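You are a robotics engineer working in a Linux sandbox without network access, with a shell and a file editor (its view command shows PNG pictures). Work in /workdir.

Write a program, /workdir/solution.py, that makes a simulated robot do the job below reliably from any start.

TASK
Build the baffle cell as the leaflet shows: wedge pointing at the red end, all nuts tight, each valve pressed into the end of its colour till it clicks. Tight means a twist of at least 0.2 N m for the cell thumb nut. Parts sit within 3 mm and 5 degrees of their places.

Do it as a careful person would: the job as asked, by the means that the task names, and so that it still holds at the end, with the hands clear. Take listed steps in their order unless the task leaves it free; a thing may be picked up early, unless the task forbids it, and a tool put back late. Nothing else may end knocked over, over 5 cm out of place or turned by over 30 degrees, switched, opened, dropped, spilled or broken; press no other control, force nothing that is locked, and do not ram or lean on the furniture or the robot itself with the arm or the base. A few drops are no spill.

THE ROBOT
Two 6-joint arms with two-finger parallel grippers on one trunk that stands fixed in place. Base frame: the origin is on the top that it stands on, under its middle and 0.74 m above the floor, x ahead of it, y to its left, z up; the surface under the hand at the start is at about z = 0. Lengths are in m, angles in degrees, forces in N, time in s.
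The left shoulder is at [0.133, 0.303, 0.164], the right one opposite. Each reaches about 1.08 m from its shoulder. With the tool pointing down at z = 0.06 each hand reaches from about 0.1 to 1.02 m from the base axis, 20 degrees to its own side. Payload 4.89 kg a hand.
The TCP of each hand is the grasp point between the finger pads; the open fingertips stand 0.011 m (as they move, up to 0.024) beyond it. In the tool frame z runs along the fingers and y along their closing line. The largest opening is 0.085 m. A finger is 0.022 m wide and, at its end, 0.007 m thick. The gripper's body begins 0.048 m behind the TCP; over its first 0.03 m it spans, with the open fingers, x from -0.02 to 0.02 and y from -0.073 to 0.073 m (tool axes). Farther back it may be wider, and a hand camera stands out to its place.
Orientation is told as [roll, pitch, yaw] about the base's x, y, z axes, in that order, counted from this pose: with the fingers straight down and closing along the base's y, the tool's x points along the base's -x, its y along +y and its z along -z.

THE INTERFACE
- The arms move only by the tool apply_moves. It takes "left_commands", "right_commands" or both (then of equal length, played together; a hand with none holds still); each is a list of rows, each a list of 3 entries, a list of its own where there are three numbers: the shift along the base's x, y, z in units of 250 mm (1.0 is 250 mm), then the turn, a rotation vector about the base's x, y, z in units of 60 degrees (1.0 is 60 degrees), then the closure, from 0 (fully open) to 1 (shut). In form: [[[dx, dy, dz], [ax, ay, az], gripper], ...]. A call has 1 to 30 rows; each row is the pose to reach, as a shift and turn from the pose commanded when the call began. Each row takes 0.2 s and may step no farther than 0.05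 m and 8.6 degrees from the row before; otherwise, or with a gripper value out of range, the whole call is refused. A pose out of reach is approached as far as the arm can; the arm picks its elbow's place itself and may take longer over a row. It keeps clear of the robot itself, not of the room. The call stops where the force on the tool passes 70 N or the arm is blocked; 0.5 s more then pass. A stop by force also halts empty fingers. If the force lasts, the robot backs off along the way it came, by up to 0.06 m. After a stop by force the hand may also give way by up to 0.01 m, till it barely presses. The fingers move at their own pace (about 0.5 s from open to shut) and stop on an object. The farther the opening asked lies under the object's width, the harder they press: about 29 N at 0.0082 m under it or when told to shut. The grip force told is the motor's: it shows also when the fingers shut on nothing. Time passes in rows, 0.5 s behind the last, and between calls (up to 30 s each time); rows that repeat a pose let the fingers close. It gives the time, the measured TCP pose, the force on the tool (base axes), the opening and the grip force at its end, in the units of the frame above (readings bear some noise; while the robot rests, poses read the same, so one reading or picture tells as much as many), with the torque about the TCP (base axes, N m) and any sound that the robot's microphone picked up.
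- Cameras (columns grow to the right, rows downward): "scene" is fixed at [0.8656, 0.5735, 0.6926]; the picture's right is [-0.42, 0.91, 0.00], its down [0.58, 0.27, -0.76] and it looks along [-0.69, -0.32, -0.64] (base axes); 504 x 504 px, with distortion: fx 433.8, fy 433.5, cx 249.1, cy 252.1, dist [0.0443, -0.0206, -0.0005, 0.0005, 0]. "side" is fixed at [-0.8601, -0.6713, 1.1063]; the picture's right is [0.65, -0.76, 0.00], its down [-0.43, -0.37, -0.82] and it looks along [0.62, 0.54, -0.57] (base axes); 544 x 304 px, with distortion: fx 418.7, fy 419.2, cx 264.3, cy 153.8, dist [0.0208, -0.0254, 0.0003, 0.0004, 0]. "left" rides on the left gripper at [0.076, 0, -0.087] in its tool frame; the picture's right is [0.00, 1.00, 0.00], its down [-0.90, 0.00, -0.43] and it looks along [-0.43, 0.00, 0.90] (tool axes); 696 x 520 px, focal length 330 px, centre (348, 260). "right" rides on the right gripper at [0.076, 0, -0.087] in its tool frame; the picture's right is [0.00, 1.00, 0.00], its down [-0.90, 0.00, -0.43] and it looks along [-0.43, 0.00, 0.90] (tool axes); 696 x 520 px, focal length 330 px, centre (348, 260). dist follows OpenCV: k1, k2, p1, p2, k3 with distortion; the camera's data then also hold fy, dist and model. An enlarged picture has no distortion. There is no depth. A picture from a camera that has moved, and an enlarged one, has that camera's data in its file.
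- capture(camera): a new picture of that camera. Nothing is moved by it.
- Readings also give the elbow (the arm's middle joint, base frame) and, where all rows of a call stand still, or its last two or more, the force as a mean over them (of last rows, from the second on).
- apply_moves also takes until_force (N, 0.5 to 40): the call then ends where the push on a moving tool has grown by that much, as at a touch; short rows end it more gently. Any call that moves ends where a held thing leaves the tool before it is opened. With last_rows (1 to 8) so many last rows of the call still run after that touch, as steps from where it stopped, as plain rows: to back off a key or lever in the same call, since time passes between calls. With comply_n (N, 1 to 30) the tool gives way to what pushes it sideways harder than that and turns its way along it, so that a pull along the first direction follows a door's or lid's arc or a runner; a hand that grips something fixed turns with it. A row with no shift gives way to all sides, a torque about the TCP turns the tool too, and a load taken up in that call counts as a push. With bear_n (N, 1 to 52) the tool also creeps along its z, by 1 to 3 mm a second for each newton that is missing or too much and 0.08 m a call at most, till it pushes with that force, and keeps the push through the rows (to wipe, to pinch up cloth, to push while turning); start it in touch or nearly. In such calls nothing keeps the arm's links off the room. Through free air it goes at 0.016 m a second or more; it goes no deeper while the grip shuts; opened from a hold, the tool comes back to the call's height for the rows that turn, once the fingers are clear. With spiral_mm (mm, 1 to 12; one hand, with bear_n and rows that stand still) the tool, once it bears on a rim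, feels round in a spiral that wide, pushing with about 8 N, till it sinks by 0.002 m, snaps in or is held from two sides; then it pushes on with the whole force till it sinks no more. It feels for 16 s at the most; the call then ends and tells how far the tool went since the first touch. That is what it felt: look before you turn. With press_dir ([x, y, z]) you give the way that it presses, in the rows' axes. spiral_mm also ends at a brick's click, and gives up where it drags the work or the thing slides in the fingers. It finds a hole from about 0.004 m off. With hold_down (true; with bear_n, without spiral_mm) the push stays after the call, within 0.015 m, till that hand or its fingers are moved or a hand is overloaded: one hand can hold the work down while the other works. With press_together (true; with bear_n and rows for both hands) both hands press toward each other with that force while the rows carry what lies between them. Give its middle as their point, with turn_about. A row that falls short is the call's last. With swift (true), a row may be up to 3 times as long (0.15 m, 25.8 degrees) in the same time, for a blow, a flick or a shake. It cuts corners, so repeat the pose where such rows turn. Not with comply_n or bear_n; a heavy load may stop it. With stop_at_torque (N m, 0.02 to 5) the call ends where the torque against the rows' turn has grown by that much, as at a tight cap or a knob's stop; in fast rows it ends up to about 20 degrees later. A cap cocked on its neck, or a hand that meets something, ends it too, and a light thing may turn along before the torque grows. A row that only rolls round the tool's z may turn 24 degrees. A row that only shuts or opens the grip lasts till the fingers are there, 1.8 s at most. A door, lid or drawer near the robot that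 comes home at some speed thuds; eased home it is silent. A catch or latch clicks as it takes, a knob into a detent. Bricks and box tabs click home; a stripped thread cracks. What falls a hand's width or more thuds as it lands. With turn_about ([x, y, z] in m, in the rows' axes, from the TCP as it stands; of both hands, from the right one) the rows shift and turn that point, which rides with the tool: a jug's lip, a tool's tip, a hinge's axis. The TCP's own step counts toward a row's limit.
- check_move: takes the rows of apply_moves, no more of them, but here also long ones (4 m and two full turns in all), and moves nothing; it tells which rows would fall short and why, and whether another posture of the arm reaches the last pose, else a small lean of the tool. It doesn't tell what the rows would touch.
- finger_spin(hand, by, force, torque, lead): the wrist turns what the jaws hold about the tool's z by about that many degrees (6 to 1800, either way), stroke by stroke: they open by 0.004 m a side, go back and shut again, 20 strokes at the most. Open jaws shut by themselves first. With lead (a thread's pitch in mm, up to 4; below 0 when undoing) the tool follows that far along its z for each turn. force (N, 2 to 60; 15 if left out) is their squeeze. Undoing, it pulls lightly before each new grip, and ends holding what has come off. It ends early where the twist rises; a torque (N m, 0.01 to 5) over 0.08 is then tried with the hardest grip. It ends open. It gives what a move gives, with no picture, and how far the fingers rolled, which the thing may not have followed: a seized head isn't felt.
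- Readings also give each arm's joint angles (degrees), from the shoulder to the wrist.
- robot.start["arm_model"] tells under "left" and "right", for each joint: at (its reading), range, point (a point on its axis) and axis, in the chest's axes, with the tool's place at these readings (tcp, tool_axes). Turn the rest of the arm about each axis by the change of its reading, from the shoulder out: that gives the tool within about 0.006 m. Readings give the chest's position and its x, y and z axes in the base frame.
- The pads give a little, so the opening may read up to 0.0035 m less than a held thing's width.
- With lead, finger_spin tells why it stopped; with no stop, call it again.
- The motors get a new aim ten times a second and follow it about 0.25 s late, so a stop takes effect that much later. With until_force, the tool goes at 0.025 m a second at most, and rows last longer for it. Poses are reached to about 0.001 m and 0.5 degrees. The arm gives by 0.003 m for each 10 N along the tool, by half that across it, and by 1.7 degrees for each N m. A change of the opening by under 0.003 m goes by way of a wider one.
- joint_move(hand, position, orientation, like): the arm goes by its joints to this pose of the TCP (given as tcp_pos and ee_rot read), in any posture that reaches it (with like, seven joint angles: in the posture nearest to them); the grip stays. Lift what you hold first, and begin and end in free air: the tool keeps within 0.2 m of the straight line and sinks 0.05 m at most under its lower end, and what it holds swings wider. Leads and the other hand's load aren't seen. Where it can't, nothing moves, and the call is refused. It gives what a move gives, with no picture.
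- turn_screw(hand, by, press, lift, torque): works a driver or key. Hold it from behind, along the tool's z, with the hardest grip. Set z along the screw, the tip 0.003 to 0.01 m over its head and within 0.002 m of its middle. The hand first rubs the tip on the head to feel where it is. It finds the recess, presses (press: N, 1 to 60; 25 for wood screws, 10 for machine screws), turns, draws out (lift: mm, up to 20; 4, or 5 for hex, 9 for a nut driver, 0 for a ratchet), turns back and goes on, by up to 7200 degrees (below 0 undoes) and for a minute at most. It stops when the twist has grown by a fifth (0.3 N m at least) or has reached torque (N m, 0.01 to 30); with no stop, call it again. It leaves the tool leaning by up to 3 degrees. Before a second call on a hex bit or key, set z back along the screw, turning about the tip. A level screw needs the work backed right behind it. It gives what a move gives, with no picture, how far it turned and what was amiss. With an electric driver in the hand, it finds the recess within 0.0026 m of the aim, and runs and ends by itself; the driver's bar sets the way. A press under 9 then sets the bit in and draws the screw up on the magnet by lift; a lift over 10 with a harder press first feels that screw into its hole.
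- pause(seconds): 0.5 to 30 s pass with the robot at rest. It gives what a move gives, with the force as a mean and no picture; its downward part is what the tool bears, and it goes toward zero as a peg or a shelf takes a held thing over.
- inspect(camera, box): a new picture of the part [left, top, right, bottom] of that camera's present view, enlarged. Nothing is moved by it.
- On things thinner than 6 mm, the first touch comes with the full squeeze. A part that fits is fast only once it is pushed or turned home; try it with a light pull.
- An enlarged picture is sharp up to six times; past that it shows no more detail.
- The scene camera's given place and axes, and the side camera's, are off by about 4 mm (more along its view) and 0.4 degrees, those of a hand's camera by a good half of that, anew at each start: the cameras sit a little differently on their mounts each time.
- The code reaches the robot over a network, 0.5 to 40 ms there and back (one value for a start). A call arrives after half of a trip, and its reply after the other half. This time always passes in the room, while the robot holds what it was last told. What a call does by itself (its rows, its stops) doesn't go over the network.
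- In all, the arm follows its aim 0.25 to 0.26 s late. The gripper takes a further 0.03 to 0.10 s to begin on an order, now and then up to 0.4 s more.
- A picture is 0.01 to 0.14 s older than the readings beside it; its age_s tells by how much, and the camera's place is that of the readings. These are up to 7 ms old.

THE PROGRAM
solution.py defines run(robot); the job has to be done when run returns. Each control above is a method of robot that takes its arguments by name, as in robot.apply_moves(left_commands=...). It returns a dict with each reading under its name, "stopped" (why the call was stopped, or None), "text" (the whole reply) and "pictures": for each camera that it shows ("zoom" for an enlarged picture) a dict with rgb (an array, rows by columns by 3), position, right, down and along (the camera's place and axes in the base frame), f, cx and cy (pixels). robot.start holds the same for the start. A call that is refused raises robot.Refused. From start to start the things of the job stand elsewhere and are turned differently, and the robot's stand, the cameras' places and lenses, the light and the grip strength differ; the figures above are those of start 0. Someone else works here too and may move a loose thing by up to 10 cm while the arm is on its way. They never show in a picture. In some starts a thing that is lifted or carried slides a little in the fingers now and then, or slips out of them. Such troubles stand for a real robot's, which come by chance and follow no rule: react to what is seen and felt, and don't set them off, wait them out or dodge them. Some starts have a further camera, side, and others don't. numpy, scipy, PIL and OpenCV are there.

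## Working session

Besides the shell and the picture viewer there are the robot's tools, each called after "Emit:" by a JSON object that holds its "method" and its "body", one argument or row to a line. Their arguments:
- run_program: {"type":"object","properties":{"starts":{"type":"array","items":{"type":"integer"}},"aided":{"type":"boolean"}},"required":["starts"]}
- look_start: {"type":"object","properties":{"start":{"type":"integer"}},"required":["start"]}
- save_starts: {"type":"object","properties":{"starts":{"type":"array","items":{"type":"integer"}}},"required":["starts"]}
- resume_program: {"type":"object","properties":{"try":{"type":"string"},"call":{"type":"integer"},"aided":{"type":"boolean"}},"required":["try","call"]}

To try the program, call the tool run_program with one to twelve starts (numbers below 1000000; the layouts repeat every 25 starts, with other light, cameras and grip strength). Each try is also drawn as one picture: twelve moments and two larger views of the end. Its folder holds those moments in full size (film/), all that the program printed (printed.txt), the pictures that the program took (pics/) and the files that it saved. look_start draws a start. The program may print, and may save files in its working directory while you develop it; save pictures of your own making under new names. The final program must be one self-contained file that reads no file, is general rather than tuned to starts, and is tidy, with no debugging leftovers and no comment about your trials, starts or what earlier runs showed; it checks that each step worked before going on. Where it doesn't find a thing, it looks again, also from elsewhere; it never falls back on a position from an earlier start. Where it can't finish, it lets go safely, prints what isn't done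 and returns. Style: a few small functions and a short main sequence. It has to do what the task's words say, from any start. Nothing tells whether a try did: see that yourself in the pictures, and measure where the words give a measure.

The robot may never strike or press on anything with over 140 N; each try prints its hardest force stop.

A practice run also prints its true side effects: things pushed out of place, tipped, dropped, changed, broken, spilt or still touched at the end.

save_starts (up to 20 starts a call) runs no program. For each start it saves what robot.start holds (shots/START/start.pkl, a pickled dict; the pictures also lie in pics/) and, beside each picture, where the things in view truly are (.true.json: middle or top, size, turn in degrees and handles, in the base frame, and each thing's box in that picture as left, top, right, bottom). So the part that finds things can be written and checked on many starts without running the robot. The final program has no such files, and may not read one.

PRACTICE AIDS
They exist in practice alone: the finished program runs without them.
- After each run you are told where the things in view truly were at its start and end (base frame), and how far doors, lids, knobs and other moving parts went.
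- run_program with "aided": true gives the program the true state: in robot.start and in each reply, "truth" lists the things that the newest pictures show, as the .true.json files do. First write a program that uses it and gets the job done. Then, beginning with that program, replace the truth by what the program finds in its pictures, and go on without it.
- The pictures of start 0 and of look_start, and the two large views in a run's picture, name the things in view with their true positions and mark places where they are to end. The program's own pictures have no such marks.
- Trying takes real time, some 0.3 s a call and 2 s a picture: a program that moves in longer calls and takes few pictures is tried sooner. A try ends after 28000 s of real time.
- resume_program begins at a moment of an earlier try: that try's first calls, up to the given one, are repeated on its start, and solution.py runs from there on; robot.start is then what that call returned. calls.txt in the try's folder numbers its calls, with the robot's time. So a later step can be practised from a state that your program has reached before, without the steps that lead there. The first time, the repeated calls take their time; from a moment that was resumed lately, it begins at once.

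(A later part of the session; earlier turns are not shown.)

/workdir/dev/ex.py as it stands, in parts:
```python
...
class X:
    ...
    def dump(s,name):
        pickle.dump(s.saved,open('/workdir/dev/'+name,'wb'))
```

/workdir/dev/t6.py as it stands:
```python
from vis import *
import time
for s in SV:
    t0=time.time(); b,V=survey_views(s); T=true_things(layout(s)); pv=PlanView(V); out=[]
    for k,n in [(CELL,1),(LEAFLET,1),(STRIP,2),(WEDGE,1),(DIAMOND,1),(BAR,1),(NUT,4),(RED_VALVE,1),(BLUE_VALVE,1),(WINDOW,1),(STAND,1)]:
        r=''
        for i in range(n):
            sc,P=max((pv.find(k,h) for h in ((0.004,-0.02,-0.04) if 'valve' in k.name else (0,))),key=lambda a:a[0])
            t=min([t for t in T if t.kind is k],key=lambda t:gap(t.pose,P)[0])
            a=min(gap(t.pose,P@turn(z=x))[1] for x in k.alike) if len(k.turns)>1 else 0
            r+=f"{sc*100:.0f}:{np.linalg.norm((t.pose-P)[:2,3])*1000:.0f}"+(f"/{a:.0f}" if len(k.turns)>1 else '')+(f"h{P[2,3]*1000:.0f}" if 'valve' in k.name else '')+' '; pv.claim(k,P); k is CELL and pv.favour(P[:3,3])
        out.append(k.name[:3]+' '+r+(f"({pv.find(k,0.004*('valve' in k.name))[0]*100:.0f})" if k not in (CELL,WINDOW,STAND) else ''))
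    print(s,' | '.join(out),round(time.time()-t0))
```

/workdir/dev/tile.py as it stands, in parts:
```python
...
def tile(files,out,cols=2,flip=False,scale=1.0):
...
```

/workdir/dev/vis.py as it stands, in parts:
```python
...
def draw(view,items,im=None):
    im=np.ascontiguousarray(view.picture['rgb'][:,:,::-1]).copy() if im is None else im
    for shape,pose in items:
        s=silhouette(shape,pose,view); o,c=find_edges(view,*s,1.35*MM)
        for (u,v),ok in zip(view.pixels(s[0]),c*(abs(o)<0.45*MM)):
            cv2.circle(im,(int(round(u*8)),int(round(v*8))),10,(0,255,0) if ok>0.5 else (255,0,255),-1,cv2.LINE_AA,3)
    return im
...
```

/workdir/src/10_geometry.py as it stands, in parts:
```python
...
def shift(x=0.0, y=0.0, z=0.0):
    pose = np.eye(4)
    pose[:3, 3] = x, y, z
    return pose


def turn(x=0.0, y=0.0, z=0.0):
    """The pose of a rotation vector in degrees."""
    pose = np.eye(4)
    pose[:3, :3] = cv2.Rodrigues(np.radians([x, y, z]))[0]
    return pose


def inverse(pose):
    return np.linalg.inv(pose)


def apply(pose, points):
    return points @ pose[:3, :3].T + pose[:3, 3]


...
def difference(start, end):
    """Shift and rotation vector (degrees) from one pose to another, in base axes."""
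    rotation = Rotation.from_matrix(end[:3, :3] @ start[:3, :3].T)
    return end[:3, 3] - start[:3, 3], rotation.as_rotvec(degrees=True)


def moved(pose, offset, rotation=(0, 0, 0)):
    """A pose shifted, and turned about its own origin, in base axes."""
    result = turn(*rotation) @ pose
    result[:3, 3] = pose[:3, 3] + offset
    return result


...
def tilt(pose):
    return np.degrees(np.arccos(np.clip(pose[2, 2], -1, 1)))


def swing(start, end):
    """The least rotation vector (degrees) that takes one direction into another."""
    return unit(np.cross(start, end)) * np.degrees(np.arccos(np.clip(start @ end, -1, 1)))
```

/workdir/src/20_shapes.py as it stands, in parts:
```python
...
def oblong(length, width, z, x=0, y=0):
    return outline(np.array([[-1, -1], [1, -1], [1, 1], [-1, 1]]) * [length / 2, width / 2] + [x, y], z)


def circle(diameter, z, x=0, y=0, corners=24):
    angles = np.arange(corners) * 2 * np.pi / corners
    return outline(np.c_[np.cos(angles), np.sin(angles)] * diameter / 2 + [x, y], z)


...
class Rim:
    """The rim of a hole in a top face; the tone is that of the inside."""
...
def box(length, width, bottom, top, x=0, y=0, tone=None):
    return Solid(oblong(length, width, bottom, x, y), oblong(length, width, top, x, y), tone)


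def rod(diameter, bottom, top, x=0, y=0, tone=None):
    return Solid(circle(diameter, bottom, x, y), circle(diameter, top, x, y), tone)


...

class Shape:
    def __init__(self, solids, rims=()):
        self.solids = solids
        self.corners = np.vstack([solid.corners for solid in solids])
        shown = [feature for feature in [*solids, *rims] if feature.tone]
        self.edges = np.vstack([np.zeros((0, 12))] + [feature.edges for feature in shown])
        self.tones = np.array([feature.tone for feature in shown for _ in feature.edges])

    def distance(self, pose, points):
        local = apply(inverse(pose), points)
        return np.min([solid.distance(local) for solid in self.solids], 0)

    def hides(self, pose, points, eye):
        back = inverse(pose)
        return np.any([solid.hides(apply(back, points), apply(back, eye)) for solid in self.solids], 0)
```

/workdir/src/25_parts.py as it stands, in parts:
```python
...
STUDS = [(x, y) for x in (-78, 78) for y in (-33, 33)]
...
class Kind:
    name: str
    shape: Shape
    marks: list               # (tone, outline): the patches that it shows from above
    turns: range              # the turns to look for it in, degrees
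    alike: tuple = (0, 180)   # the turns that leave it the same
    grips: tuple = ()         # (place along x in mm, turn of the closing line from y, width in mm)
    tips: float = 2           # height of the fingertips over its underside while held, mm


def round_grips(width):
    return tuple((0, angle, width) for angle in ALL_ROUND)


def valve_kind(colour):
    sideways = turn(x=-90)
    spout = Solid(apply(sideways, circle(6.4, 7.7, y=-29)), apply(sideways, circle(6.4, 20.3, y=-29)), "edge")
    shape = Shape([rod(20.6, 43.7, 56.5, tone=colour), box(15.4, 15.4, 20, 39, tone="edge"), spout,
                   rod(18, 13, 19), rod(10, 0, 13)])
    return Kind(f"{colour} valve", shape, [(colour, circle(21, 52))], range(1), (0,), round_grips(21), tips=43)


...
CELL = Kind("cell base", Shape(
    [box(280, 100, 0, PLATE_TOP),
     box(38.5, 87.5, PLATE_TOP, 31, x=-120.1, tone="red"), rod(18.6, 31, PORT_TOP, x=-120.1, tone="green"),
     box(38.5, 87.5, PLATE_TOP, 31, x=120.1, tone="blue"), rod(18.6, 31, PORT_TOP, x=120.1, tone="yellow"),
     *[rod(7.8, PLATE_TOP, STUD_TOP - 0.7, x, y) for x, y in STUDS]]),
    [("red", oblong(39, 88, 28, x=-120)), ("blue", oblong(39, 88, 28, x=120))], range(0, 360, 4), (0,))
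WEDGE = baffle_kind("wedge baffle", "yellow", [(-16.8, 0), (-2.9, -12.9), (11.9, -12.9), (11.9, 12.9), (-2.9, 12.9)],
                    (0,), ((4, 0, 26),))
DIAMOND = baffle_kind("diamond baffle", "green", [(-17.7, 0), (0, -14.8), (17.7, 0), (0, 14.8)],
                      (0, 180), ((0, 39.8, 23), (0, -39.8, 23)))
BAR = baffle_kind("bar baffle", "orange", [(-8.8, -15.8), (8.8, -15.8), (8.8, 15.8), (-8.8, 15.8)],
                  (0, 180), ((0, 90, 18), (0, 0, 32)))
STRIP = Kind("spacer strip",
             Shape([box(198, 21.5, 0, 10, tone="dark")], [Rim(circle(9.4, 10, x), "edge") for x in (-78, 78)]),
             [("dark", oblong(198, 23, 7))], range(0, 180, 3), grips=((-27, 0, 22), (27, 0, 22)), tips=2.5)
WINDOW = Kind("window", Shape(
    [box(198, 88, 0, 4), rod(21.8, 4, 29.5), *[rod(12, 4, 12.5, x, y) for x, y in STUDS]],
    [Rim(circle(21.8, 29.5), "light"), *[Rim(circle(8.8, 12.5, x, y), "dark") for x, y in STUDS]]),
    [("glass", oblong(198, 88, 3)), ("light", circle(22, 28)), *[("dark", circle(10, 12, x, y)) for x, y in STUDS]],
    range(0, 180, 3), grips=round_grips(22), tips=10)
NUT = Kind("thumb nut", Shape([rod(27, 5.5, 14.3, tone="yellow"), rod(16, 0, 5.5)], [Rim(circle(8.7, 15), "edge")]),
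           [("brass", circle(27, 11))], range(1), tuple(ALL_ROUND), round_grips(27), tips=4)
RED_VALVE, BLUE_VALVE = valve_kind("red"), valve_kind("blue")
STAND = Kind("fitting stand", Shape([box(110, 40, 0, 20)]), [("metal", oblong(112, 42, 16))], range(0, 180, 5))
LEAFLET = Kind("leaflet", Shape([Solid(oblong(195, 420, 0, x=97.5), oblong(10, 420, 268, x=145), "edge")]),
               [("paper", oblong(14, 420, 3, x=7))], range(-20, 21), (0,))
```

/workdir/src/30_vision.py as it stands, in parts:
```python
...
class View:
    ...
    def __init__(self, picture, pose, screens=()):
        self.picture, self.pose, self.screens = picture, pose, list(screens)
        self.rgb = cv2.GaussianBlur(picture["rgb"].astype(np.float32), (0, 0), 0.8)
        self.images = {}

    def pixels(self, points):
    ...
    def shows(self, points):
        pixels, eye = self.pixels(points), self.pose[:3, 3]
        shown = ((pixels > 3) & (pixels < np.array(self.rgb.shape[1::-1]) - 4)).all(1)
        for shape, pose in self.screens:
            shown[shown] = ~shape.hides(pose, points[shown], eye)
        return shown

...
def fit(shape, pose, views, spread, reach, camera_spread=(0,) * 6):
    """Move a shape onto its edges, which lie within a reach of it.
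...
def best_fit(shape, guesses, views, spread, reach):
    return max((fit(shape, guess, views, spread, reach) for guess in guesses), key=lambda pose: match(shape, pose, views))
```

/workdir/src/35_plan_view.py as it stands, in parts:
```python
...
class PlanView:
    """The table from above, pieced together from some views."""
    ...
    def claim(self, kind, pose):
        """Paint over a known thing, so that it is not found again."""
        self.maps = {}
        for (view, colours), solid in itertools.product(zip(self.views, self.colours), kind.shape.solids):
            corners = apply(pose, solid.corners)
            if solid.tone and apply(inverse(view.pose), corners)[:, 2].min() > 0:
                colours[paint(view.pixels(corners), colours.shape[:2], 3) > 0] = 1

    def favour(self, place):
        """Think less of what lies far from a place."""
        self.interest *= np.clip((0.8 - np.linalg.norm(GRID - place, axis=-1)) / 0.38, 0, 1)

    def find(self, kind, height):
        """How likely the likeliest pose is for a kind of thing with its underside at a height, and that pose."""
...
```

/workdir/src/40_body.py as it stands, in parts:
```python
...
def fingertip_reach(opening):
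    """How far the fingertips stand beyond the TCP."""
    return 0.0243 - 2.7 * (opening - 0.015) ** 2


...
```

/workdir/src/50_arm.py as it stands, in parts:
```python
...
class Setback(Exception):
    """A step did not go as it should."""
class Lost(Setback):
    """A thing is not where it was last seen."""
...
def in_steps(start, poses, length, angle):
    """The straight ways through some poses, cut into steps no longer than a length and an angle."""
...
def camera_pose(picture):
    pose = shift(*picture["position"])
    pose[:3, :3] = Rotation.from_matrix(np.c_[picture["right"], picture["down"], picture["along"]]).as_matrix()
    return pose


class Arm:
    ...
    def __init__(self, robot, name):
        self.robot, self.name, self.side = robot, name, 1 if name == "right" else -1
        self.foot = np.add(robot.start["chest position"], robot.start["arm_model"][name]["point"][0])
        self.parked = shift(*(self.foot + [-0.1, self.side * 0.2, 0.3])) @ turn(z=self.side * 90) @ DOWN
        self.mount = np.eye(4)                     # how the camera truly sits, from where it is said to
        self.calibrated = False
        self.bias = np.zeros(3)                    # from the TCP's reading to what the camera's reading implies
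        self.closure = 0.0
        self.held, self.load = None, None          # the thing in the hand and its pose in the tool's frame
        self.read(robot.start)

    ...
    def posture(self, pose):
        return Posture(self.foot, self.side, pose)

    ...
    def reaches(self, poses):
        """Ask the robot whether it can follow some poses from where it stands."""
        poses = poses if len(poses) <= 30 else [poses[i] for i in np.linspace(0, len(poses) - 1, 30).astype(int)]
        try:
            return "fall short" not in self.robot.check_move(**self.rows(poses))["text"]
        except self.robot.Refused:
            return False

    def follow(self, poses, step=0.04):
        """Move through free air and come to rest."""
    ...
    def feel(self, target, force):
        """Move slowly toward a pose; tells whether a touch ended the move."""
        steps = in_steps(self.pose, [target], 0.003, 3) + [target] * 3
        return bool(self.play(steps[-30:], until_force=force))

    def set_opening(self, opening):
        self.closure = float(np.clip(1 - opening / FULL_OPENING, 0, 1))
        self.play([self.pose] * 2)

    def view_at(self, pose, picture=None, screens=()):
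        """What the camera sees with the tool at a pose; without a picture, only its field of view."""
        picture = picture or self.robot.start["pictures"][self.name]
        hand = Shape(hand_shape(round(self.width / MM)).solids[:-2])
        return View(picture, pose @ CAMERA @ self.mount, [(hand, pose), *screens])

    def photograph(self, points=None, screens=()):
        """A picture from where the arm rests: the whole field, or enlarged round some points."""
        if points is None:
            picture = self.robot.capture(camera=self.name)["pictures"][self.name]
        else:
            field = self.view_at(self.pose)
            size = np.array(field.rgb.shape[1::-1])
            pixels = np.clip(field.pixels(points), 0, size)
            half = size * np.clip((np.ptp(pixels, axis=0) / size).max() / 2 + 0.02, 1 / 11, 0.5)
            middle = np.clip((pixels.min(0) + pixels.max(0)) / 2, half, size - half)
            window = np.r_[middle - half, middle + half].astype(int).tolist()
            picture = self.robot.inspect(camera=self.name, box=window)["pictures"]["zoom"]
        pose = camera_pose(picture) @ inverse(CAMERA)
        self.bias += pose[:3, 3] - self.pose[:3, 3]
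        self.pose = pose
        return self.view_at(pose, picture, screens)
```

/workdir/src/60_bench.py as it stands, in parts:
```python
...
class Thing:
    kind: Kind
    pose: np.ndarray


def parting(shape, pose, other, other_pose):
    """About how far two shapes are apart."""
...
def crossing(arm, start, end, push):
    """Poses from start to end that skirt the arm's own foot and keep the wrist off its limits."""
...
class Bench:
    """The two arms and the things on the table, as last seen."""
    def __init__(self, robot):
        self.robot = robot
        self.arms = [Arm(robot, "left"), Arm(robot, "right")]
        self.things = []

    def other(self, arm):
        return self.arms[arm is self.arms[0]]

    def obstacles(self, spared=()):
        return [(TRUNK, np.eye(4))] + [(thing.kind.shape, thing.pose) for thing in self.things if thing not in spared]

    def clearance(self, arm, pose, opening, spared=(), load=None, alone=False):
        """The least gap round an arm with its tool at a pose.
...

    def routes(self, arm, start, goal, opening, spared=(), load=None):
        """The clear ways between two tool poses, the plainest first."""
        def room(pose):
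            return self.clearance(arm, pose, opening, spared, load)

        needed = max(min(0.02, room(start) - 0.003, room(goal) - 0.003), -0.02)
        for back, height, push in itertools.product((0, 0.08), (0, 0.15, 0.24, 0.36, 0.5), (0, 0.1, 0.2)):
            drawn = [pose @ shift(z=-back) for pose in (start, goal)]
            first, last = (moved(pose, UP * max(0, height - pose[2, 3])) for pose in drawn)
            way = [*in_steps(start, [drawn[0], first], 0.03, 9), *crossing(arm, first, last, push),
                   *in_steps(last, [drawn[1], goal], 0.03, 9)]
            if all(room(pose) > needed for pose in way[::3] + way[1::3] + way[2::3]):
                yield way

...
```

```bash
cd /workdir; python3 - <<'E'
p='src/20_shapes.py'; s=open(p).read()
a=s.index('class Shape:')
s=s[:a]+'''class Shape:
    """Solids, the rims of holes in them, and panes: solids that one sees through."""

    def __init__(self, solids, rims=(), panes=()):
        self.opaque, self.solids = solids, [*solids, *panes]
        self.corners = np.vstack([solid.corners for solid in self.solids])
        shown = [feature for feature in [*solids, *rims] if feature.tone]
        self.edges = np.vstack([np.zeros((0, 12))] + [feature.edges for feature in shown])
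        self.tones = np.array([feature.tone for feature in shown for _ in feature.edges])

    def distance(self, pose, points):
        local = apply(inverse(pose), points)
        return np.min([solid.distance(local) for solid in self.solids], 0)

    def hides(self, pose, points, eye):
        back = inverse(pose)
        points, eye = apply(back, points), apply(back, eye)
        return np.any([solid.hides(points, eye) for solid in self.opaque], 0)
'''
open(p,'w').write(s)

p='src/25_parts.py'; s=open(p).read()
s=s.replace('''    [box(198, 88, 0, 4), rod(21.8, 4, 29.5), *[rod(12, 4, 12.5, x, y) for x, y in STUDS]],
    [Rim(circle(21.8, 29.5), "light"), *[Rim(circle(8.8, 12.5, x, y), "dark") for x, y in STUDS]]),''','''    [rod(21.8, 4, 29.5), *[rod(12, 4, 12.5, x, y) for x, y in STUDS]],
    [Rim(circle(21.8, 29.5), "light"), *[Rim(circle(8.8, 12.5, x, y), "dark") for x, y in STUDS]], [box(198, 88, 0, 4)]),''')
s=s.replace("grips=round_grips(22), tips=10","grips=round_grips(22), tips=13")
s=s.replace("round_grips(21), tips=43","round_grips(21), tips=44")
s=s.replace("(0,), ((4, 0, 26),))","(0,), ((4, 0, 26), (4, 180, 26)))")
s=s.replace("((0, 39.8, 23), (0, -39.8, 23))","tuple((0, angle, 23) for angle in (39.8, 140.2, 219.8, 320.2))")
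s=s.replace("((0, 90, 18), (0, 0, 32))","((0, 90, 18), (0, 270, 18), (0, 0, 32), (0, 180, 32))")
s=s.replace("grips=((-27, 0, 22), (27, 0, 22)), tips=2.5)","grips=((-27, 0, 22), (27, 180, 22)),\n             end_grips=tuple((x, angle, 22) for x in (-85, -55, 55, 85) for angle in (0, 180)))")
s=s.replace('''    tips: float = 2 ''','''    end_grips: tuple = ()     # further grips, good only for fetching it to a better place
    tips: float = 2 ''')
s=s.replace("grips: tuple = ()         # (place along x in mm, turn of the closing line from y, width in mm)","grips: tuple = ()         # (place along x in mm, turn of the hand in degrees, width in mm)")
open(p,'w').write(s)

p='src/30_vision.py'; s=open(p).read()
s=s.replace('''        self.rgb = cv2.GaussianBlur(picture["rgb"].astype(np.float32), (0, 0), 0.8)
        self.images = {}
''','''        self.size, self.images = np.array(picture["rgb"].shape[1::-1]), {}

    @functools.cached_property
    def rgb(self):
        return cv2.GaussianBlur(self.picture["rgb"].astype(np.float32), (0, 0), 0.8)
''')
s=s.replace("(pixels < np.array(self.rgb.shape[1::-1]) - 4)","(pixels < self.size - 4)")
open(p,'w').write(s)

p='src/50_arm.py'; s=open(p).read()
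s=s.replace('''            size = np.array(field.rgb.shape[1::-1])
''','''            size = field.size
''')
s=s.replace("self.held, self.load = None, None          # the thing in the hand and its pose in the tool's frame","self.held, self.load = None, None          # the thing in the hand, and its pose in the tool's frame")
open(p,'w').write(s)

p='src/60_bench.py'; s=open(p).read()
s=s.replace('''    kind: Kind
    pose: np.ndarray
''','''    kind: Kind
    pose: np.ndarray
    seat: np.ndarray = None                        # its pose in the cell's frame, once it is fitted
''')
a=s.index('    def routes(')
s=s[:a]+'''    def routes(self, arm, goal):
        """The clear ways for an arm and what it holds to a tool pose, the plainest first."""
        def room(pose):
            return self.clearance(arm, pose, arm.width, [arm.held], arm.held and (arm.held.kind.shape, arm.load))

        start = arm.pose
        needed = max(min(0.02, room(start) - 0.003, room(goal) - 0.003), -0.02)
        for back, height, push in itertools.product((0, 0.08), (0, 0.15, 0.24, 0.36, 0.5), (0, 0.1, 0.2)):
            drawn = [pose @ shift(z=-back) for pose in (start, goal)]
            first, last = (moved(pose, UP * max(0, height - pose[2, 3])) for pose in drawn)
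            way = [*in_steps(start, [drawn[0], first], 0.03, 9), *crossing(arm, first, last, push),
                   *in_steps(last, [drawn[1], goal], 0.03, 9)]
            if all(room(pose) > needed for pose in way[::3] + way[1::3] + way[2::3]):
                yield way

    def route(self, arm, goal, onward=()):
        """A clear way to a goal that the robot says it can follow, with some poses after it; or None."""
        ways = itertools.islice(self.routes(arm, goal), 3)
        return next((way for way in ways if arm.reaches([*way, *onward])), None)

    def travel(self, arm, goal):
        way = self.route(arm, goal)
        if way is None:
            raise Setback(f"the {arm.name} arm has no free way to {goal[:3, 3].round(2)}")
        arm.follow(way)

    def park(self, arm):
        """Fold an arm away, high up, with its shoulder turned off the table."""
        if gap(arm.pose, arm.parked)[0] > 0.01:
            self.travel(arm, arm.parked)

    def screens(self, thing):
        """What may stand between a camera and a thing."""
        near = [obstacle for obstacle in self.obstacles([thing])
                if parting(thing.kind.shape, thing.pose, *obstacle) < 0.05]
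        return [(arm.posture(arm.pose), np.eye(4)) for arm in self.arms] + near

    def place_cell(self, pose):
        self.cell.pose = pose
        for thing in self.things:
            if thing.seat is not None:
                thing.pose = pose @ thing.seat
'''
s=s.replace('''        self.things = []

''','''        self.cell = Thing(CELL, None)
        self.things = []

''')
open(p,'w').write(s)
E
cat > src/65_looking.py <<'E'
# ---------------------------------------------------------------- looking at things

FLAT = (5, 5, 0, 0, 0, 3)                          # spreads for fit(): sliding on the table, and free
LOOSE = (8, 8, 4, 4, 4, 15)
RECOGNISED = 0.5                                   # the least match that shows a thing to be there


def surroundings(thing, margin):
    """Points round a thing, for a picture that takes in a margin."""
    corners = apply(thing.pose, thing.kind.shape.corners)
    return np.vstack([corners + margin * np.array(way) for way in itertools.product((-1, 1), (-1, 1), (0,))])


def viewpoints(bench, arm, thing, height):
    """The clear tool poses from which an arm's camera sees a thing from a height."""
    edges, screens = apply(thing.pose, thing.kind.shape.edges[::5, :3]), bench.screens(thing)[2:]
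    found = []
    for slant, yaw in itertools.product((0.33, 0.55), range(0, 360, 30)):
        seen_at = CAMERA[:3, 3] + height * np.array([-slant, 0, 1])
        pose = shift(*edges.mean(0)) @ turn(z=yaw) @ DOWN @ shift(*-seen_at)
        if bench.clearance(arm, pose, arm.width, alone=True) > 0.015:
            view = arm.view_at(pose, screens=[(arm.posture(pose), np.eye(4)), *screens])
            if view.shows(edges).mean() > 0.65:
                found.append(pose)
        if yaw == 330 and len(found) > 5:
            break
    return found


def walk_round(bench, arm, thing, heights):
    """Bring an arm to rest at one viewpoint for each height, each from another side."""
    bench.park(bench.other(arm))
    visited = []
    for height in heights:
        def effort(pose):
            novelty = min([gap(pose, earlier)[1] for earlier in visited] + [90])
            return abs(arm.posture(pose).roll - arm.posture(arm.pose).roll) - 4 * novelty

        ways = (bench.route(arm, pose) for pose in sorted(viewpoints(bench, arm, thing, height), key=effort)[:4])
        way = next(filter(None, ways), None)
        if way:
            arm.follow(way)
            visited.append(arm.pose)
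            yield


def calibrate(bench, arm):
    """Learn how an arm's camera sits by looking at both ends of the cell from several sides."""
    cell, views = bench.cell, []
    for _ in walk_round(bench, arm, cell, (0.3, 0.22, 0.3, 0.22)):
        for x in (-120, 120):
            views.append(arm.photograph(apply(cell.pose, oblong(70, 120, 25, x)), bench.screens(cell)))
    if len(views) < 6:
        raise Setback(f"the {arm.name} camera has too few views of the cell")
    pose = fit(CELL.shape, cell.pose, views, FLAT, 0.012, camera_spread=(3, 3, 3, 0.4, 0.4, 0.4))
    if match(CELL.shape, pose, views) < RECOGNISED:
        raise Lost("the cell base is not where it was")
    bench.place_cell(pose)
    arm.mount, arm.calibrated = inverse(camera_pose(views[0].picture)) @ views[0].pose, True


def valve_guesses(shape, guess, views):
    """A valve may stand, lean or lie: its cap tells its axis, and the rest how it is turned about that."""
    cap, to_cap = Shape(shape.solids[:1]), shift(z=0.05)
    middle = fit(cap, guess, views, (10, 10, 20, 0, 0, 0), 0.012) @ to_cap
    leans = [turn()] + [turn(z=heading) @ turn(y=lean) for lean in (50, 95) for heading in range(0, 360, 45)]
    starts = [shift(*middle[:3, 3]) @ lean @ inverse(to_cap) for lean in leans]
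    axis = best_fit(cap, starts, views, (8, 8, 8, 20, 20, 20), 0.004)
    poses = [axis @ to_cap @ turn(x=flip) @ turn(z=angle) @ inverse(to_cap) for flip in (0, 180) for angle in range(0, 360, 10)]
    poses = [pose for pose in poses if tilt(pose) < 110]
    return sorted(poses, key=lambda pose: -match(shape, pose, views, 1.2 * MM))[:6]


def recognise(kind, guess, views):
    """The pose of a thing that some views show near a guess."""
    if kind in VALVES:
        pose = best_fit(kind.shape, valve_guesses(kind.shape, guess, views), views, LOOSE, 0.002)
    else:
        turns = range(0, 360, 30) if kind is WEDGE else (0,)
        pose = best_fit(kind.shape, [guess @ turn(z=angle) for angle in turns], views, LOOSE, 0.008)
    if tilt(pose) < 4:
        pose = moved(pose, UP * -pose[2, 3] * (pose[2, 3] < 2 * MM), swing(pose[:3, 2], UP))
        pose = fit(kind.shape, pose, views, FLAT, 0.002)
    return pose


def examine(bench, thing):
    """Measure a thing from two sides, with the arm that is better placed for it."""
    def awkwardness(arm):
        return abs(np.linalg.norm((thing.pose[:3, 3] - arm.foot)[:2]) - 0.55) + 0.15 * (gap(arm.pose, arm.parked)[0] < 0.01)

    for arm in sorted(bench.arms, key=awkwardness):
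        margin = 0.045 if thing.kind in VALVES else 0.015
        views = [arm.photograph(surroundings(thing, margin), bench.screens(thing))
                 for _ in walk_round(bench, arm, thing, (0.2, 0.2))]
        if len(views) > 1:
            pose = recognise(thing.kind, thing.pose, views)
            if match(thing.kind.shape, pose, views) > RECOGNISED:
                thing.pose = pose
                return
    raise Lost(f"the {thing.kind.name} is not where it was")


def confirm(bench, arm, thing):
    """Look at a thing from where the arm rests, and follow a small shift of it."""
    shape = thing.kind.shape
    views = [arm.photograph(surroundings(thing, 0.008), bench.screens(thing))]
    pose = fit(shape, thing.pose, views, FLAT, 0.004)
    if match(shape, pose, views) < RECOGNISED:
        raise Lost(f"the {thing.kind.name} is not where it was")
    return pose


def survey(bench, attempt):
    """Look the table over with both cameras and note where the cell and the loose things are."""
    views = []
    for arm in bench.arms[::-1]:
        bench.park(bench.other(arm))
        for y in (0.3, 0.02, -0.27) if arm.side > 0 else (0.62, 0.3, 0):
            x = (0.33, 0.39, 0.27)[attempt % 3]
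            bench.travel(arm, shift(x, -arm.side * y, 0.36) @ turn(z=arm.side * 90) @ DOWN)
            arm.set_opening(FULL_OPENING)
            screens = [(each.posture(each.pose), np.eye(4)) for each in bench.arms]
            views.append(arm.photograph(screens=[*screens, (TRUNK, np.eye(4))]))
    table = PlanView(views)
    bench.place_cell(table.find(CELL, 0)[1])
    table.favour(bench.cell.pose[:3, 3])
    bench.things = [bench.cell] + [thing for thing in bench.things if thing.seat is not None]
    wanted = list(INVENTORY)
    for thing in bench.things:
        table.claim(thing.kind, thing.pose)
        wanted.remove(thing.kind)
    for kind in wanted:
        heights = (0.004, -0.02, -0.04) if kind in VALVES else (0,)
        score, pose = max((table.find(kind, height) for height in heights), key=lambda found: found[0])
        if score > 0.1:
            bench.things.append(Thing(kind, pose))
            table.claim(kind, pose)
E
cat >> src/25_parts.py <<'E'
VALVES = RED_VALVE, BLUE_VALVE
INVENTORY = CELL, LEAFLET, STRIP, STRIP, WEDGE, DIAMOND, BAR, NUT, NUT, NUT, NUT, *VALVES, WINDOW, STAND
E
cat > src/70_plans.py <<'E'
# ---------------------------------------------------------------- choosing a hand and a grip

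PLAY = 0.012                                       # how much wider than a part the fingers come to it
LIFT, HOVER = 0.015, 0.055                         # a part is lifted straight up, then drawn back to this far off
ENOUGH_ROOM = 0.006
LEANS = (0,), (15, -15, 30, -30), (45, -45, 58, -58)


@dataclass(eq=False)
class Transfer:
    """One way to take a thing to a goal."""
    arm: Arm
    grip: np.ndarray          # the tool's pose in the thing's frame
    width: float
    goal: np.ndarray
    merit: float


def drawn_back(pose):
    return moved(pose, LIFT * UP) @ shift(z=LIFT - HOVER)


def grip_pose(kind, x, angle, width, lean):
    tips = max(kind.tips, 2 + 11 * np.sin(np.radians(abs(lean))))
    return shift(x * MM, 0, tips * MM) @ turn(z=angle) @ turn(y=lean) @ DOWN @ shift(z=-fingertip_reach(width * MM))


def transfers(bench, thing, pose, goals, grips, leans):
    """The ways to take a thing from a pose to one of some goals with room for the arm, the best first."""
    known = {}

    def merit_at(arm, low, high, opening, load):
        key = arm, opening, (low.round(4) + 0.0).tobytes()
        if key not in known:
            room = functools.partial(bench.clearance, arm, opening=opening, spared=[thing], alone=True)
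            known[key] = None
            if room(low) > 0.5 * MM and room(high, load=load) > 2 * MM:
                known[key] = min(room(moved(low, 0.004 * UP)), ENOUGH_ROOM) / MM - abs(arm.posture(low).roll) / 150
        return known[key]

    found = []
    for arm, (x, angle, width), lean in itertools.product(bench.arms, grips, leans):
        grip = grip_pose(thing.kind, x, angle, width, lean)
        load = thing.kind.shape, inverse(grip)
        first = merit_at(arm, pose @ grip, drawn_back(pose @ grip), width * MM + PLAY, load)
        for goal in goals if first is not None else ():
            second = merit_at(arm, goal @ grip, moved(goal @ grip, HOVER * UP), width * MM + PLAY / 2, load)
            if second is not None:
                effort = abs(lean) / 12 + abs(x) / 60 + gap(arm.pose, pose)[0]
                found.append(Transfer(arm, grip, width * MM, goal, first + second - effort))
    return sorted(found, key=lambda transfer: -transfer.merit)


def choose(bench, thing, goals, grips, lean_sets):
    """The best transfer that the robot itself says it can make, with the way to its start; or None."""
    for leans in lean_sets:
        for transfer in transfers(bench, thing, thing.pose, goals, grips, leans)[:5]:
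            arm, start, end = transfer.arm, thing.pose @ transfer.grip, transfer.goal @ transfer.grip
            bench.park(bench.other(arm))
            arm.set_opening(transfer.width + PLAY)
            high = [moved(pose, 0.1 * UP) for pose in (drawn_back(start), end)]
            way = bench.route(arm, drawn_back(start), [start, start, high[0], *crossing(arm, *high, 0), end, end])
            if way:
                return transfer, way
    return None


def rests(bench, thing, seats):
    """Free poses on the table near the cell from which a thing is easy to take to its seat."""
    kind, cell = thing.kind, bench.cell.pose[:3, 3]
    places = [shift(x, cell[1] + y) for x in (0.24, 0.31, 0.38) for y in np.arange(-0.35, 0.3, 0.05)]
    places.sort(key=lambda place: gap(place, thing.pose)[0])
    for place, angle in itertools.product(places, range(0, 360 // min(2, len(kind.alike)), 45)):
        pose = place @ turn(z=angle)
        if all(parting(kind.shape, pose, *obstacle) > 0.025 for obstacle in bench.obstacles([thing])):
            if any(transfer.merit > 8 for transfer in transfers(bench, thing, pose, seats, kind.grips[:8], (0,))):
                yield pose
E
cat > src/80_handling.py <<'E'
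# ---------------------------------------------------------------- taking and placing


def check_hold(arm, width):
    if abs(arm.width - width + 0.001) > 0.004:
        name, arm.held = arm.held.kind.name, None
        raise Lost(f"the {name} is not in the hand")


def look_in_hand(bench, arm):
    """Measure how the held thing sits in the fingers."""
    thing, shape = arm.held, arm.held.kind.shape
    thing.pose = arm.pose @ arm.load
    view = arm.photograph(surroundings(thing, 0.006))
    views = [arm.view_at(np.eye(4), view.picture)]
    load = fit(shape, arm.load, views, (2, 1, 0.3, 0.3, 1, 2), 0.002)
    if gap(load, arm.load)[0] > 1.2 * MM or match(shape, load, views) < RECOGNISED:
        load = fit(shape, arm.load, views, (6, 1, 6, 1, 10, 4), 0.008)
    if match(shape, load, views) < RECOGNISED:
        raise Setback(f"the {thing.kind.name} sits badly in the hand")
    arm.load, thing.pose = load, arm.pose @ load


def take(bench, thing, transfer, way):
    arm = transfer.arm
    arm.follow(way)
    thing.pose = confirm(bench, arm, thing)
    grasp = thing.pose @ transfer.grip
    arm.aim(moved(grasp, LIFT * UP))
    if arm.feel(grasp, 6):
        if gap(arm.pose, grasp)[0] > 0.003:
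            raise Setback(f"the fingers met something beside the {thing.kind.name}")
        arm.follow([moved(arm.pose, MM * UP)])
    arm.set_opening(0)
    arm.held, arm.load = thing, inverse(arm.pose) @ thing.pose
    check_hold(arm, transfer.width)
    arm.follow([moved(arm.pose, LIFT * UP), drawn_back(arm.pose)], step=0.015)
    check_hold(arm, transfer.width)


def holding_at(arm, pose, height=0.0):
    """The tool pose that puts the held thing a height over a pose."""
    return moved(pose, height * UP) @ inverse(arm.load)


def height_over(arm, pose):
    return (arm.pose @ arm.load)[2, 3] - pose[2, 3]


def let_go(arm):
    thing, arm.held = arm.held, None
    thing.pose = arm.pose @ arm.load
    arm.set_opening(arm.width + PLAY / 2 + 0.001)
    arm.follow([moved(arm.pose, HOVER * UP)], step=0.015)


def set_down(bench, arm, pose):
    """Stand the held thing on the table."""
    bench.travel(arm, holding_at(arm, pose, HOVER))
    look_in_hand(bench, arm)
    arm.follow([holding_at(arm, pose, 0.012)], step=0.02)
    arm.feel(holding_at(arm, pose, -0.002), 3)
    let_go(arm)


def present(bench, arm, seat, entry, width):
    """Bring the held thing to just over its entry, by a fresh look at it and at the cell. Tells its goal."""
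    bench.travel(arm, holding_at(arm, bench.cell.pose @ seat, max(entry + 0.02, 0.045)))
    check_hold(arm, width)
    look_in_hand(bench, arm)
    bench.place_cell(confirm(bench, arm, bench.cell))
    goal = bench.cell.pose @ seat
    arm.aim(holding_at(arm, goal, entry + 0.003))
    return goal


def lower(arm, goal, depth, force):
    """Lower the held thing to within a depth of its goal, feeling round for the way in if it stops short."""
    arm.feel(holding_at(arm, goal, -0.002), force)
    if height_over(arm, goal) > depth:
        arm.play([arm.pose] * 3, bear_n=8, spiral_mm=3, press_dir=[0, 0, -1])
        if height_over(arm, goal) > depth:
            raise Setback(f"the {arm.held.kind.name} does not go on")
E
cat > dev/h.py <<'E'
"""development harness: tracing and overlays"""
import vis,time,os,pickle
from vis import *
STATE={'n':0,'out':'.'}
def note(*a): print(f"[{STATE['t']():6.1f}]",*a,flush=True)
def mm(P): return (P[:3,3]*1000).round(1), difference(np.eye(4),P)[1].round(2)
def overlay(tag,shape,pose,views):
    STATE['n']+=1
    tile([draw(v,[(shape,pose)]) for v in views],f"{STATE['out']}/o{STATE['n']:03d}_{tag}.jpg",min(4,len(views)))
def trace(g,robot,text=False):
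    last={'t':robot.start['time']}; STATE['t']=lambda:last['t']
    A=g['Arm']; rd=A.read
    def read(self,r): last['t']=r['time']; return rd(self,r)
    A.read=read
    m=g['match']; import sys
    def match(shape,pose,views,*a):
        r=m(shape,pose,views,*a); f=sys._getframe(1).f_code.co_name
        if f in('calibrate','examine','confirm','look_in_hand','check_seated'):
            note(f,round(r,2),*mm(pose)); overlay(f,shape,pose,views)
            if f in('examine','look_in_hand'):
                pickle.dump(dict(pose=pose,views=[(cv2.imencode('.png',v.picture['rgb'])[1],{k:x for k,x in v.picture.items() if k!='rgb'},v.pose,v.screens[0][1],v.screens[0][0].corners) for v in views]),open(f"{STATE['out']}/o{STATE['n']:03d}_{f}.pkl",'wb'))
        return r
    g['match']=match
    pl=A.play
    def play(self,poses,**o):
        r=pl(self,poses,**o)
        if o or r: note('play',o,r and r[:40],'off',(difference(poses[-1],self.pose)[0]*1000).round(1),'F',self.reply[self.name+'_ft_force'],'w',self.width,[l for l in self.reply['text'].split('\n') if text or 'sound' in l or 'spiral' in l or 'click' in l])
        return r
    A.play=play
    am=A.aim
    def aim(self,t):
        t0=last['t']; am(self,t); d=difference(t,self.pose); note('aim',(d[0]*1000).round(2),d[1].round(2),round(last['t']-t0,1))
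    A.aim=aim
E
cat > solution.py <<'E'
import sys
sys.path.insert(0,'/workdir/dev')
import h,vis
from vis import *
from h import note,mm
def run(robot):
    h.trace(vars(vis),robot)
    b=Bench(robot)
    for arm in b.arms: arm.follow([moved(arm.pose,UP*(0.38-arm.pose[2,3]))])
    survey(b,0)
    for arm in b.arms:
        calibrate(b,arm); note(arm.name,*mm(arm.mount))
    for t in b.things:
        if t.kind in VALVES:
            try: examine(b,t)
            except Setback as e: note(e)
    for kind,x,y,z,entry in [(WEDGE,-52,0,13,6),(DIAMOND,0,0,13,6),(BAR,52,0,13,6),(STRIP,0,33,13,38),(STRIP,0,-33,13,38),(WINDOW,0,0,23,28)]:
        t=[t for t in b.things if t.kind is kind and t.seat is None][0]
        note(kind.name)
        try:
            examine(b,t)
            seats=[b.cell.pose@shift(x*MM,y*MM,z*MM)@turn(z=a) for a in kind.alike]
            tr,way=choose(b,t,seats,kind.grips,LEANS); arm=tr.arm
            seat=inverse(b.cell.pose)@tr.goal
            note(arm.name,tr.merit)
            take(b,t,tr,way); note('width',arm.width,'load',*mm(arm.load))
            goal=present(b,arm,seat,entry*MM,tr.width)
            lower(arm,goal,0.0015,8); note('height',height_over(arm,goal))
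            let_go(arm); t.seat=seat; t.pose=goal
            confirm(b,arm,t); note('goal',*mm(goal))
        except Setback as e:
            note(e); break
    pickle.dump(([(k.name,t.pose,t.seat) for t in b.things for k in [t.kind]],[(a.mount,a.bias,a.closure) for a in b.arms]),open('state.pkl','wb'))
E
cd dev; python3 t6.py | cut -c1-50
```

```text
100 cel 49:2/1  | lea 16:1/0 (8) | spa 74:3/1 74:2
101 cel 43:3/1  | lea 20:5/0 (9) | spa 81:1/1 70:4
104 cel 39:2/2  | lea 24:5/0 (6) | spa 81:2/1 63:2
106 cel 45:2/1  | lea 21:4/0 (5) | spa 75:4/1 55:4
107 cel 46:2/1  | lea 25:4/0 (6) | spa 80:1/2 73:2
108 cel 45:1/0  | lea 13:5/0 (9) | spa 79:2/0 70:4
111 cel 41:2/1  | lea 18:1/0 (3) | spa 76:1/0 69:0
113 cel 45:2/1  | lea 19:3/0 (4) | spa 82:2/0 67:2
118 cel 40:2/2  | lea 21:5/0 (5) | spa 75:2/1 58:3
120 cel 34:1/2  | lea 23:3/0 (7) | spa 71:1/1 53:1
122 cel 39:2/1  | lea 18:3/0 (9) | spa 74:0/0 63:3
123 cel 46:3/2  | lea 21:7/0 (6) | spa 77:2/1 62:4
```

Emit:
{"method": "run_program", "body": {
  "starts": [14,9]
}}

```text
start 14: the program ran to its end; ended at 171 s after 100 calls; force stops 0; side effects: none; picture: runs/012_start14/film.png
truly, at the start (base frame, m): baffle cell base middle [0.273, 0.107, 0.026], turned -91.0 degrees; yellow wedge baffle middle [0.341, -0.073, 0.005], turned 48.0 degrees; green diamond baffle middle [0.096, 0.083, 0.005], turned -59.0 degrees; orange bar baffle middle [0.212, -0.131, 0.005], turned 161.0 degrees; black spacer strip middle [0.142, 0.26, 0.005], turned -96.0 degrees; black spacer strip middle [0.262, 0.459, 0.005], turned 106.0 degrees; clear cell window middle [0.401, 0.374, 0.015], turned -90.0 degrees; cell thumb nut middle [0.278, -0.121, 0.008], turned -118.0 degrees; cell thumb nut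 middle [0.426, -0.025, 0.008], turned -133.0 degrees; cell thumb nut middle [0.413, -0.114, 0.008], turned -102.0 degrees; cell thumb nut middle [0.313, -0.251, 0.008], turned 169.0 degrees; red cell valve middle [0.363, 0.119, 0.029], turned -174.0 degrees; blue cell valve middle [0.43, 0.2, 0.037], turned -90.0 degrees; leaflet middle [0.583, 0.079, 0.133], turned -85.0 degrees; baffle logbook middle [0.595, 0.48, 0.007], turned -86.0 degrees; fitting stand middle [0.425, 0.17, 0.01], turned -90.0 degrees
truly, at the end (base frame, m): baffle cell base middle [0.273, 0.107, 0.026], turned -91.0 degrees; yellow wedge baffle middle [0.365, 0.008, 0.005], turned 45.0 degrees; green diamond baffle middle [0.096, 0.083, 0.005], turned -59.0 degrees; orange bar baffle middle [0.212, -0.131, 0.005], turned 161.0 degrees; black spacer strip middle [0.142, 0.26, 0.005], turned -96.0 degrees; black spacer strip middle [0.262, 0.459, 0.005], turned 106.0 degrees; clear cell window middle [0.401, 0.374, 0.015], turned -90.0 degrees; cell thumb nut middle [0.278, -0.121, 0.008], turned -118.0 degrees; cell thumb nut middle [0.426, -0.025, 0.008], turned -133.0 degrees; cell thumb nut middle [0.413, -0.114, 0.008], turned -102.0 degrees; cell thumb nut middle [0.313, -0.251, 0.008], turned 169.0 degrees; red cell valve middle [0.363, 0.119, 0.029], turned -174.0 degrees; blue cell valve middle [0.43, 0.2, 0.037], turned -90.0 degrees; fitting stand middle [0.425, 0.17, 0.01], turned -90.0 degrees; leaflet middle [0.583, 0.079, 0.133], turned -85.0 degrees
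[  94.4] calibrate 0.89 [273.1 108.2  -0. ] [  0.     0.   -91.37]
[  94.4] left [-0.4 -1.3 -1.8] [-0.02 -0.09 -0.33]
[ 127.6] calibrate 0.86 [273.7 108.5  -0. ] [  0.     0.   -91.52]
[ 127.6] right [-1.2 -0.  -2.2] [-0.07 -0.1   0.03]
[ 135.0] examine 0.57 [363.6 124.6  -0. ] [   0.      0.   -173.84]
[ 143.2] examine 0.65 [425.5 201.2   6.8] [ 0.    0.   -2.81]
[ 143.2] wedge baffle
[ 152.7] examine 0.97 [343.3 -70.4  -0. ] [ 0.  -0.  47.4]
[ 155.3] right 10.732159359594252
[ 157.5] confirm 0.95 [343.2 -70.6  -0. ] [ 0.   -0.   47.35]
[ 167.1] aim [-0.74 -0.36 -0.87] [-0.    0.    0.25] 9.6
[ 169.2] play {'until_force': 6} None off [0.5 0.6 0.8] F [-0.9, 0.3, 0.0] w 0.0375 []
[ 170.6] the wedge baffle is not in the hand

start 9: the program ran to its end; ended at 460 s after 271 calls; force stops 0; side effects: none; picture: runs/012_start9/film.png
truly, at the start (base frame, m): baffle cell base middle [0.216, 0.049, 0.026], turned -8.0 degrees; yellow wedge baffle middle [0.107, -0.206, 0.005], turned 68.0 degrees; green diamond baffle middle [0.267, -0.124, 0.005], turned -105.0 degrees; orange bar baffle middle [0.234, -0.18, 0.005], turned 139.0 degrees; black spacer strip middle [0.255, 0.411, 0.005], turned -90.0 degrees; black spacer strip middle [0.182, 0.253, 0.005], turned 94.0 degrees; clear cell window middle [0.333, 0.321, 0.015], turned -86.0 degrees; cell thumb nut middle [0.178, -0.055, 0.008], turned 165.0 degrees; cell thumb nut middle [0.335, -0.171, 0.008], turned -101.0 degrees; cell thumb nut middle [0.318, -0.292, 0.008], turned 4.0 degrees; cell thumb nut middle [0.469, -0.159, 0.008], turned 180.0 degrees; red cell valve middle [0.416, -0.011, 0.029], turned 167.0 degrees; blue cell valve middle [0.352, 0.15, 0.029], turned 67.0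 degrees; leaflet middle [0.612, 0.094, 0.133], turned -90.0 degrees; fitting stand middle [0.425, 0.17, 0.01], turned -90.0 degrees; baffle logbook middle [0.595, 0.48, 0.007], turned -86.0 degrees
truly, at the end (base frame, m): baffle cell base middle [0.216, 0.049, 0.026], turned -8.0 degrees; yellow wedge baffle middle [0.163, 0.057, 0.018], turned -9.0 degrees; green diamond baffle middle [0.216, 0.049, 0.018], turned -8.0 degrees; orange bar baffle middle [0.267, 0.042, 0.018], turned 171.0 degrees; black spacer strip middle [0.222, 0.081, 0.018], turned -8.0 degrees; black spacer strip middle [0.212, 0.016, 0.018], turned 171.0 degrees; clear cell window middle [0.217, 0.049, 0.038], turned -8.0 degrees; cell thumb nut middle [0.178, -0.055, 0.008], turned 165.0 degrees; cell thumb nut middle [0.335, -0.171, 0.008], turned -101.0 degrees; cell thumb nut middle [0.318, -0.292, 0.008], turned 4.0 degrees; cell thumb nut middle [0.469, -0.159, 0.008], turned 180.0 degrees; red cell valve middle [0.416, -0.011, 0.029], turned 167.0 degrees; blue cell valve middle [0.352, 0.15, 0.029], turned 67.0 degrees; fitting stand middle [0.425, 0.17, 0.01], turned -90.0 degrees; leaflet middle [0.612, 0.094, 0.133], turned -90.0 degrees
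 off [-0.  -0.2 -0. ] F [0.0, 0.3, 0.0] w 0.0336 []
[ 339.3] width 0.0218 load [-27.3  -0.1  26.1] [  0.   179.8    0.31]
[ 345.7] look_in_hand 0.85 [-27.5   0.   26.1] [ -0.07 179.73   0.32]
[ 345.7] look_in_hand 0.85 [-27.5   0.   26.1] [ -0.07 179.73   0.32]
[ 345.7] confirm 0.94 [215.4  48.6  -0. ] [-0.    0.   -8.25]
[ 353.8] aim [ 0.13  0.29 -0.17] [ 0.2  -0.06 -0.19] 8.1
[ 357.7] play {'until_force': 8} stopped in row 17 (right hand): the forc off [ 0.4 -0.7  2. ] F [-0.3, -0.1, 1.3] w 0.0218 []
[ 357.7] height 1.720984906708814e-05
[ 361.2] confirm 0.76 [221.1  80.6  13. ] [  0.     0.   172.09]
[ 361.2] goal [220.2  81.3  13. ] [  0.     0.   171.75]
[ 361.2] spacer strip
[ 368.8] examine 0.92 [180.5 252.9  -0. ] [-0.    0.   94.54]
[ 370.4] right 8.028090716731528
[ 372.4] confirm 0.91 [180.3 253.2  -0. ] [-0.    0.   94.52]
[ 378.9] aim [-0.11 -0.27  0.33] [ 0.12 -0.19 -0.12] 6.5
[ 381.3] play {'until_force': 6} None off [ 0.1 -0.1  0.1] F [-0.6, 0.5, -0.7] w 0.0342 []
[ 384.6] width 0.0221 load [-27.1   0.   26.4] [  0.19 179.9    0.47]
[ 391.6] look_in_hand 0.83 [-27.4   0.1  26.4] [  0.12 179.76   0.47]
[ 391.6] look_in_hand 0.83 [-27.4   0.1  26.4] [  0.12 179.76   0.47]
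[ 391.6] confirm 0.86 [215.2  49.2  -0. ] [-0.   0.  -8.5]
[ 398.1] aim [ 0.04  0.14 -0.5 ] [ 0.11  0.03 -0.02] 6.5
[ 402.2] play {'until_force': 8} None off [ 0.  -0.8  1.4] F [1.2, 0.3, 3.8] w 0.0221 []
[ 402.2] height -0.0006728490119325987
[ 405.6] confirm 0.77 [210.4  15.7  13. ] [  0.     0.   171.59]
[ 405.6] goal [210.3  16.6  13. ] [  0.    0.  171.5]
[ 405.6] window
[ 413.8] examine 0.88 [332.1 320.4  -0. ] [-0.    0.   93.92]
[ 416.4] right 11.323012564535965
[ 421.1] confirm 1.0 [331.7 320.5  -0. ] [-0.    0.   94.05]
[ 430.9] aim [0.02 0.33 0.48] [-0.35 -0.24 -0.15] 9.8
[ 433.3] play {'until_force': 6} None off [-0.3  0.3  0.1] F [-0.6, 0.3, 0.0] w 0.0341 []
[ 436.6] width 0.0216 load [-0.3 -0.4 37.3] [-142.72 -109.42   -0.19]
[ 443.4] look_in_hand 0.59 [-0.1  0.1 37.4] [-142.7  -109.58   -0.39]
[ 443.4] look_in_hand 0.59 [-0.1  0.1 37.4] [-142.7  -109.58   -0.39]
[ 443.4] confirm 0.66 [215.   48.6  -0. ] [-0.    0.   -8.11]
[ 453.0] aim [ 0.37 -0.47  0.7 ] [-0.17 -0.27 -0.13] 9.6
[ 456.3] play {'until_force': 8} stopped in row 14 (right hand): the forc off [ 0.6 -0.1  1.7] F [0.1, 0.2, -2.2] w 0.0216 []
[ 456.3] height -0.0002982470970265272
[ 459.6] confirm 0.9 [215.9  48.4  23. ] [  0.     0.   172.13]
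[ 459.6] goal [215.   48.6  23. ] [  0.     0.   171.89]
```

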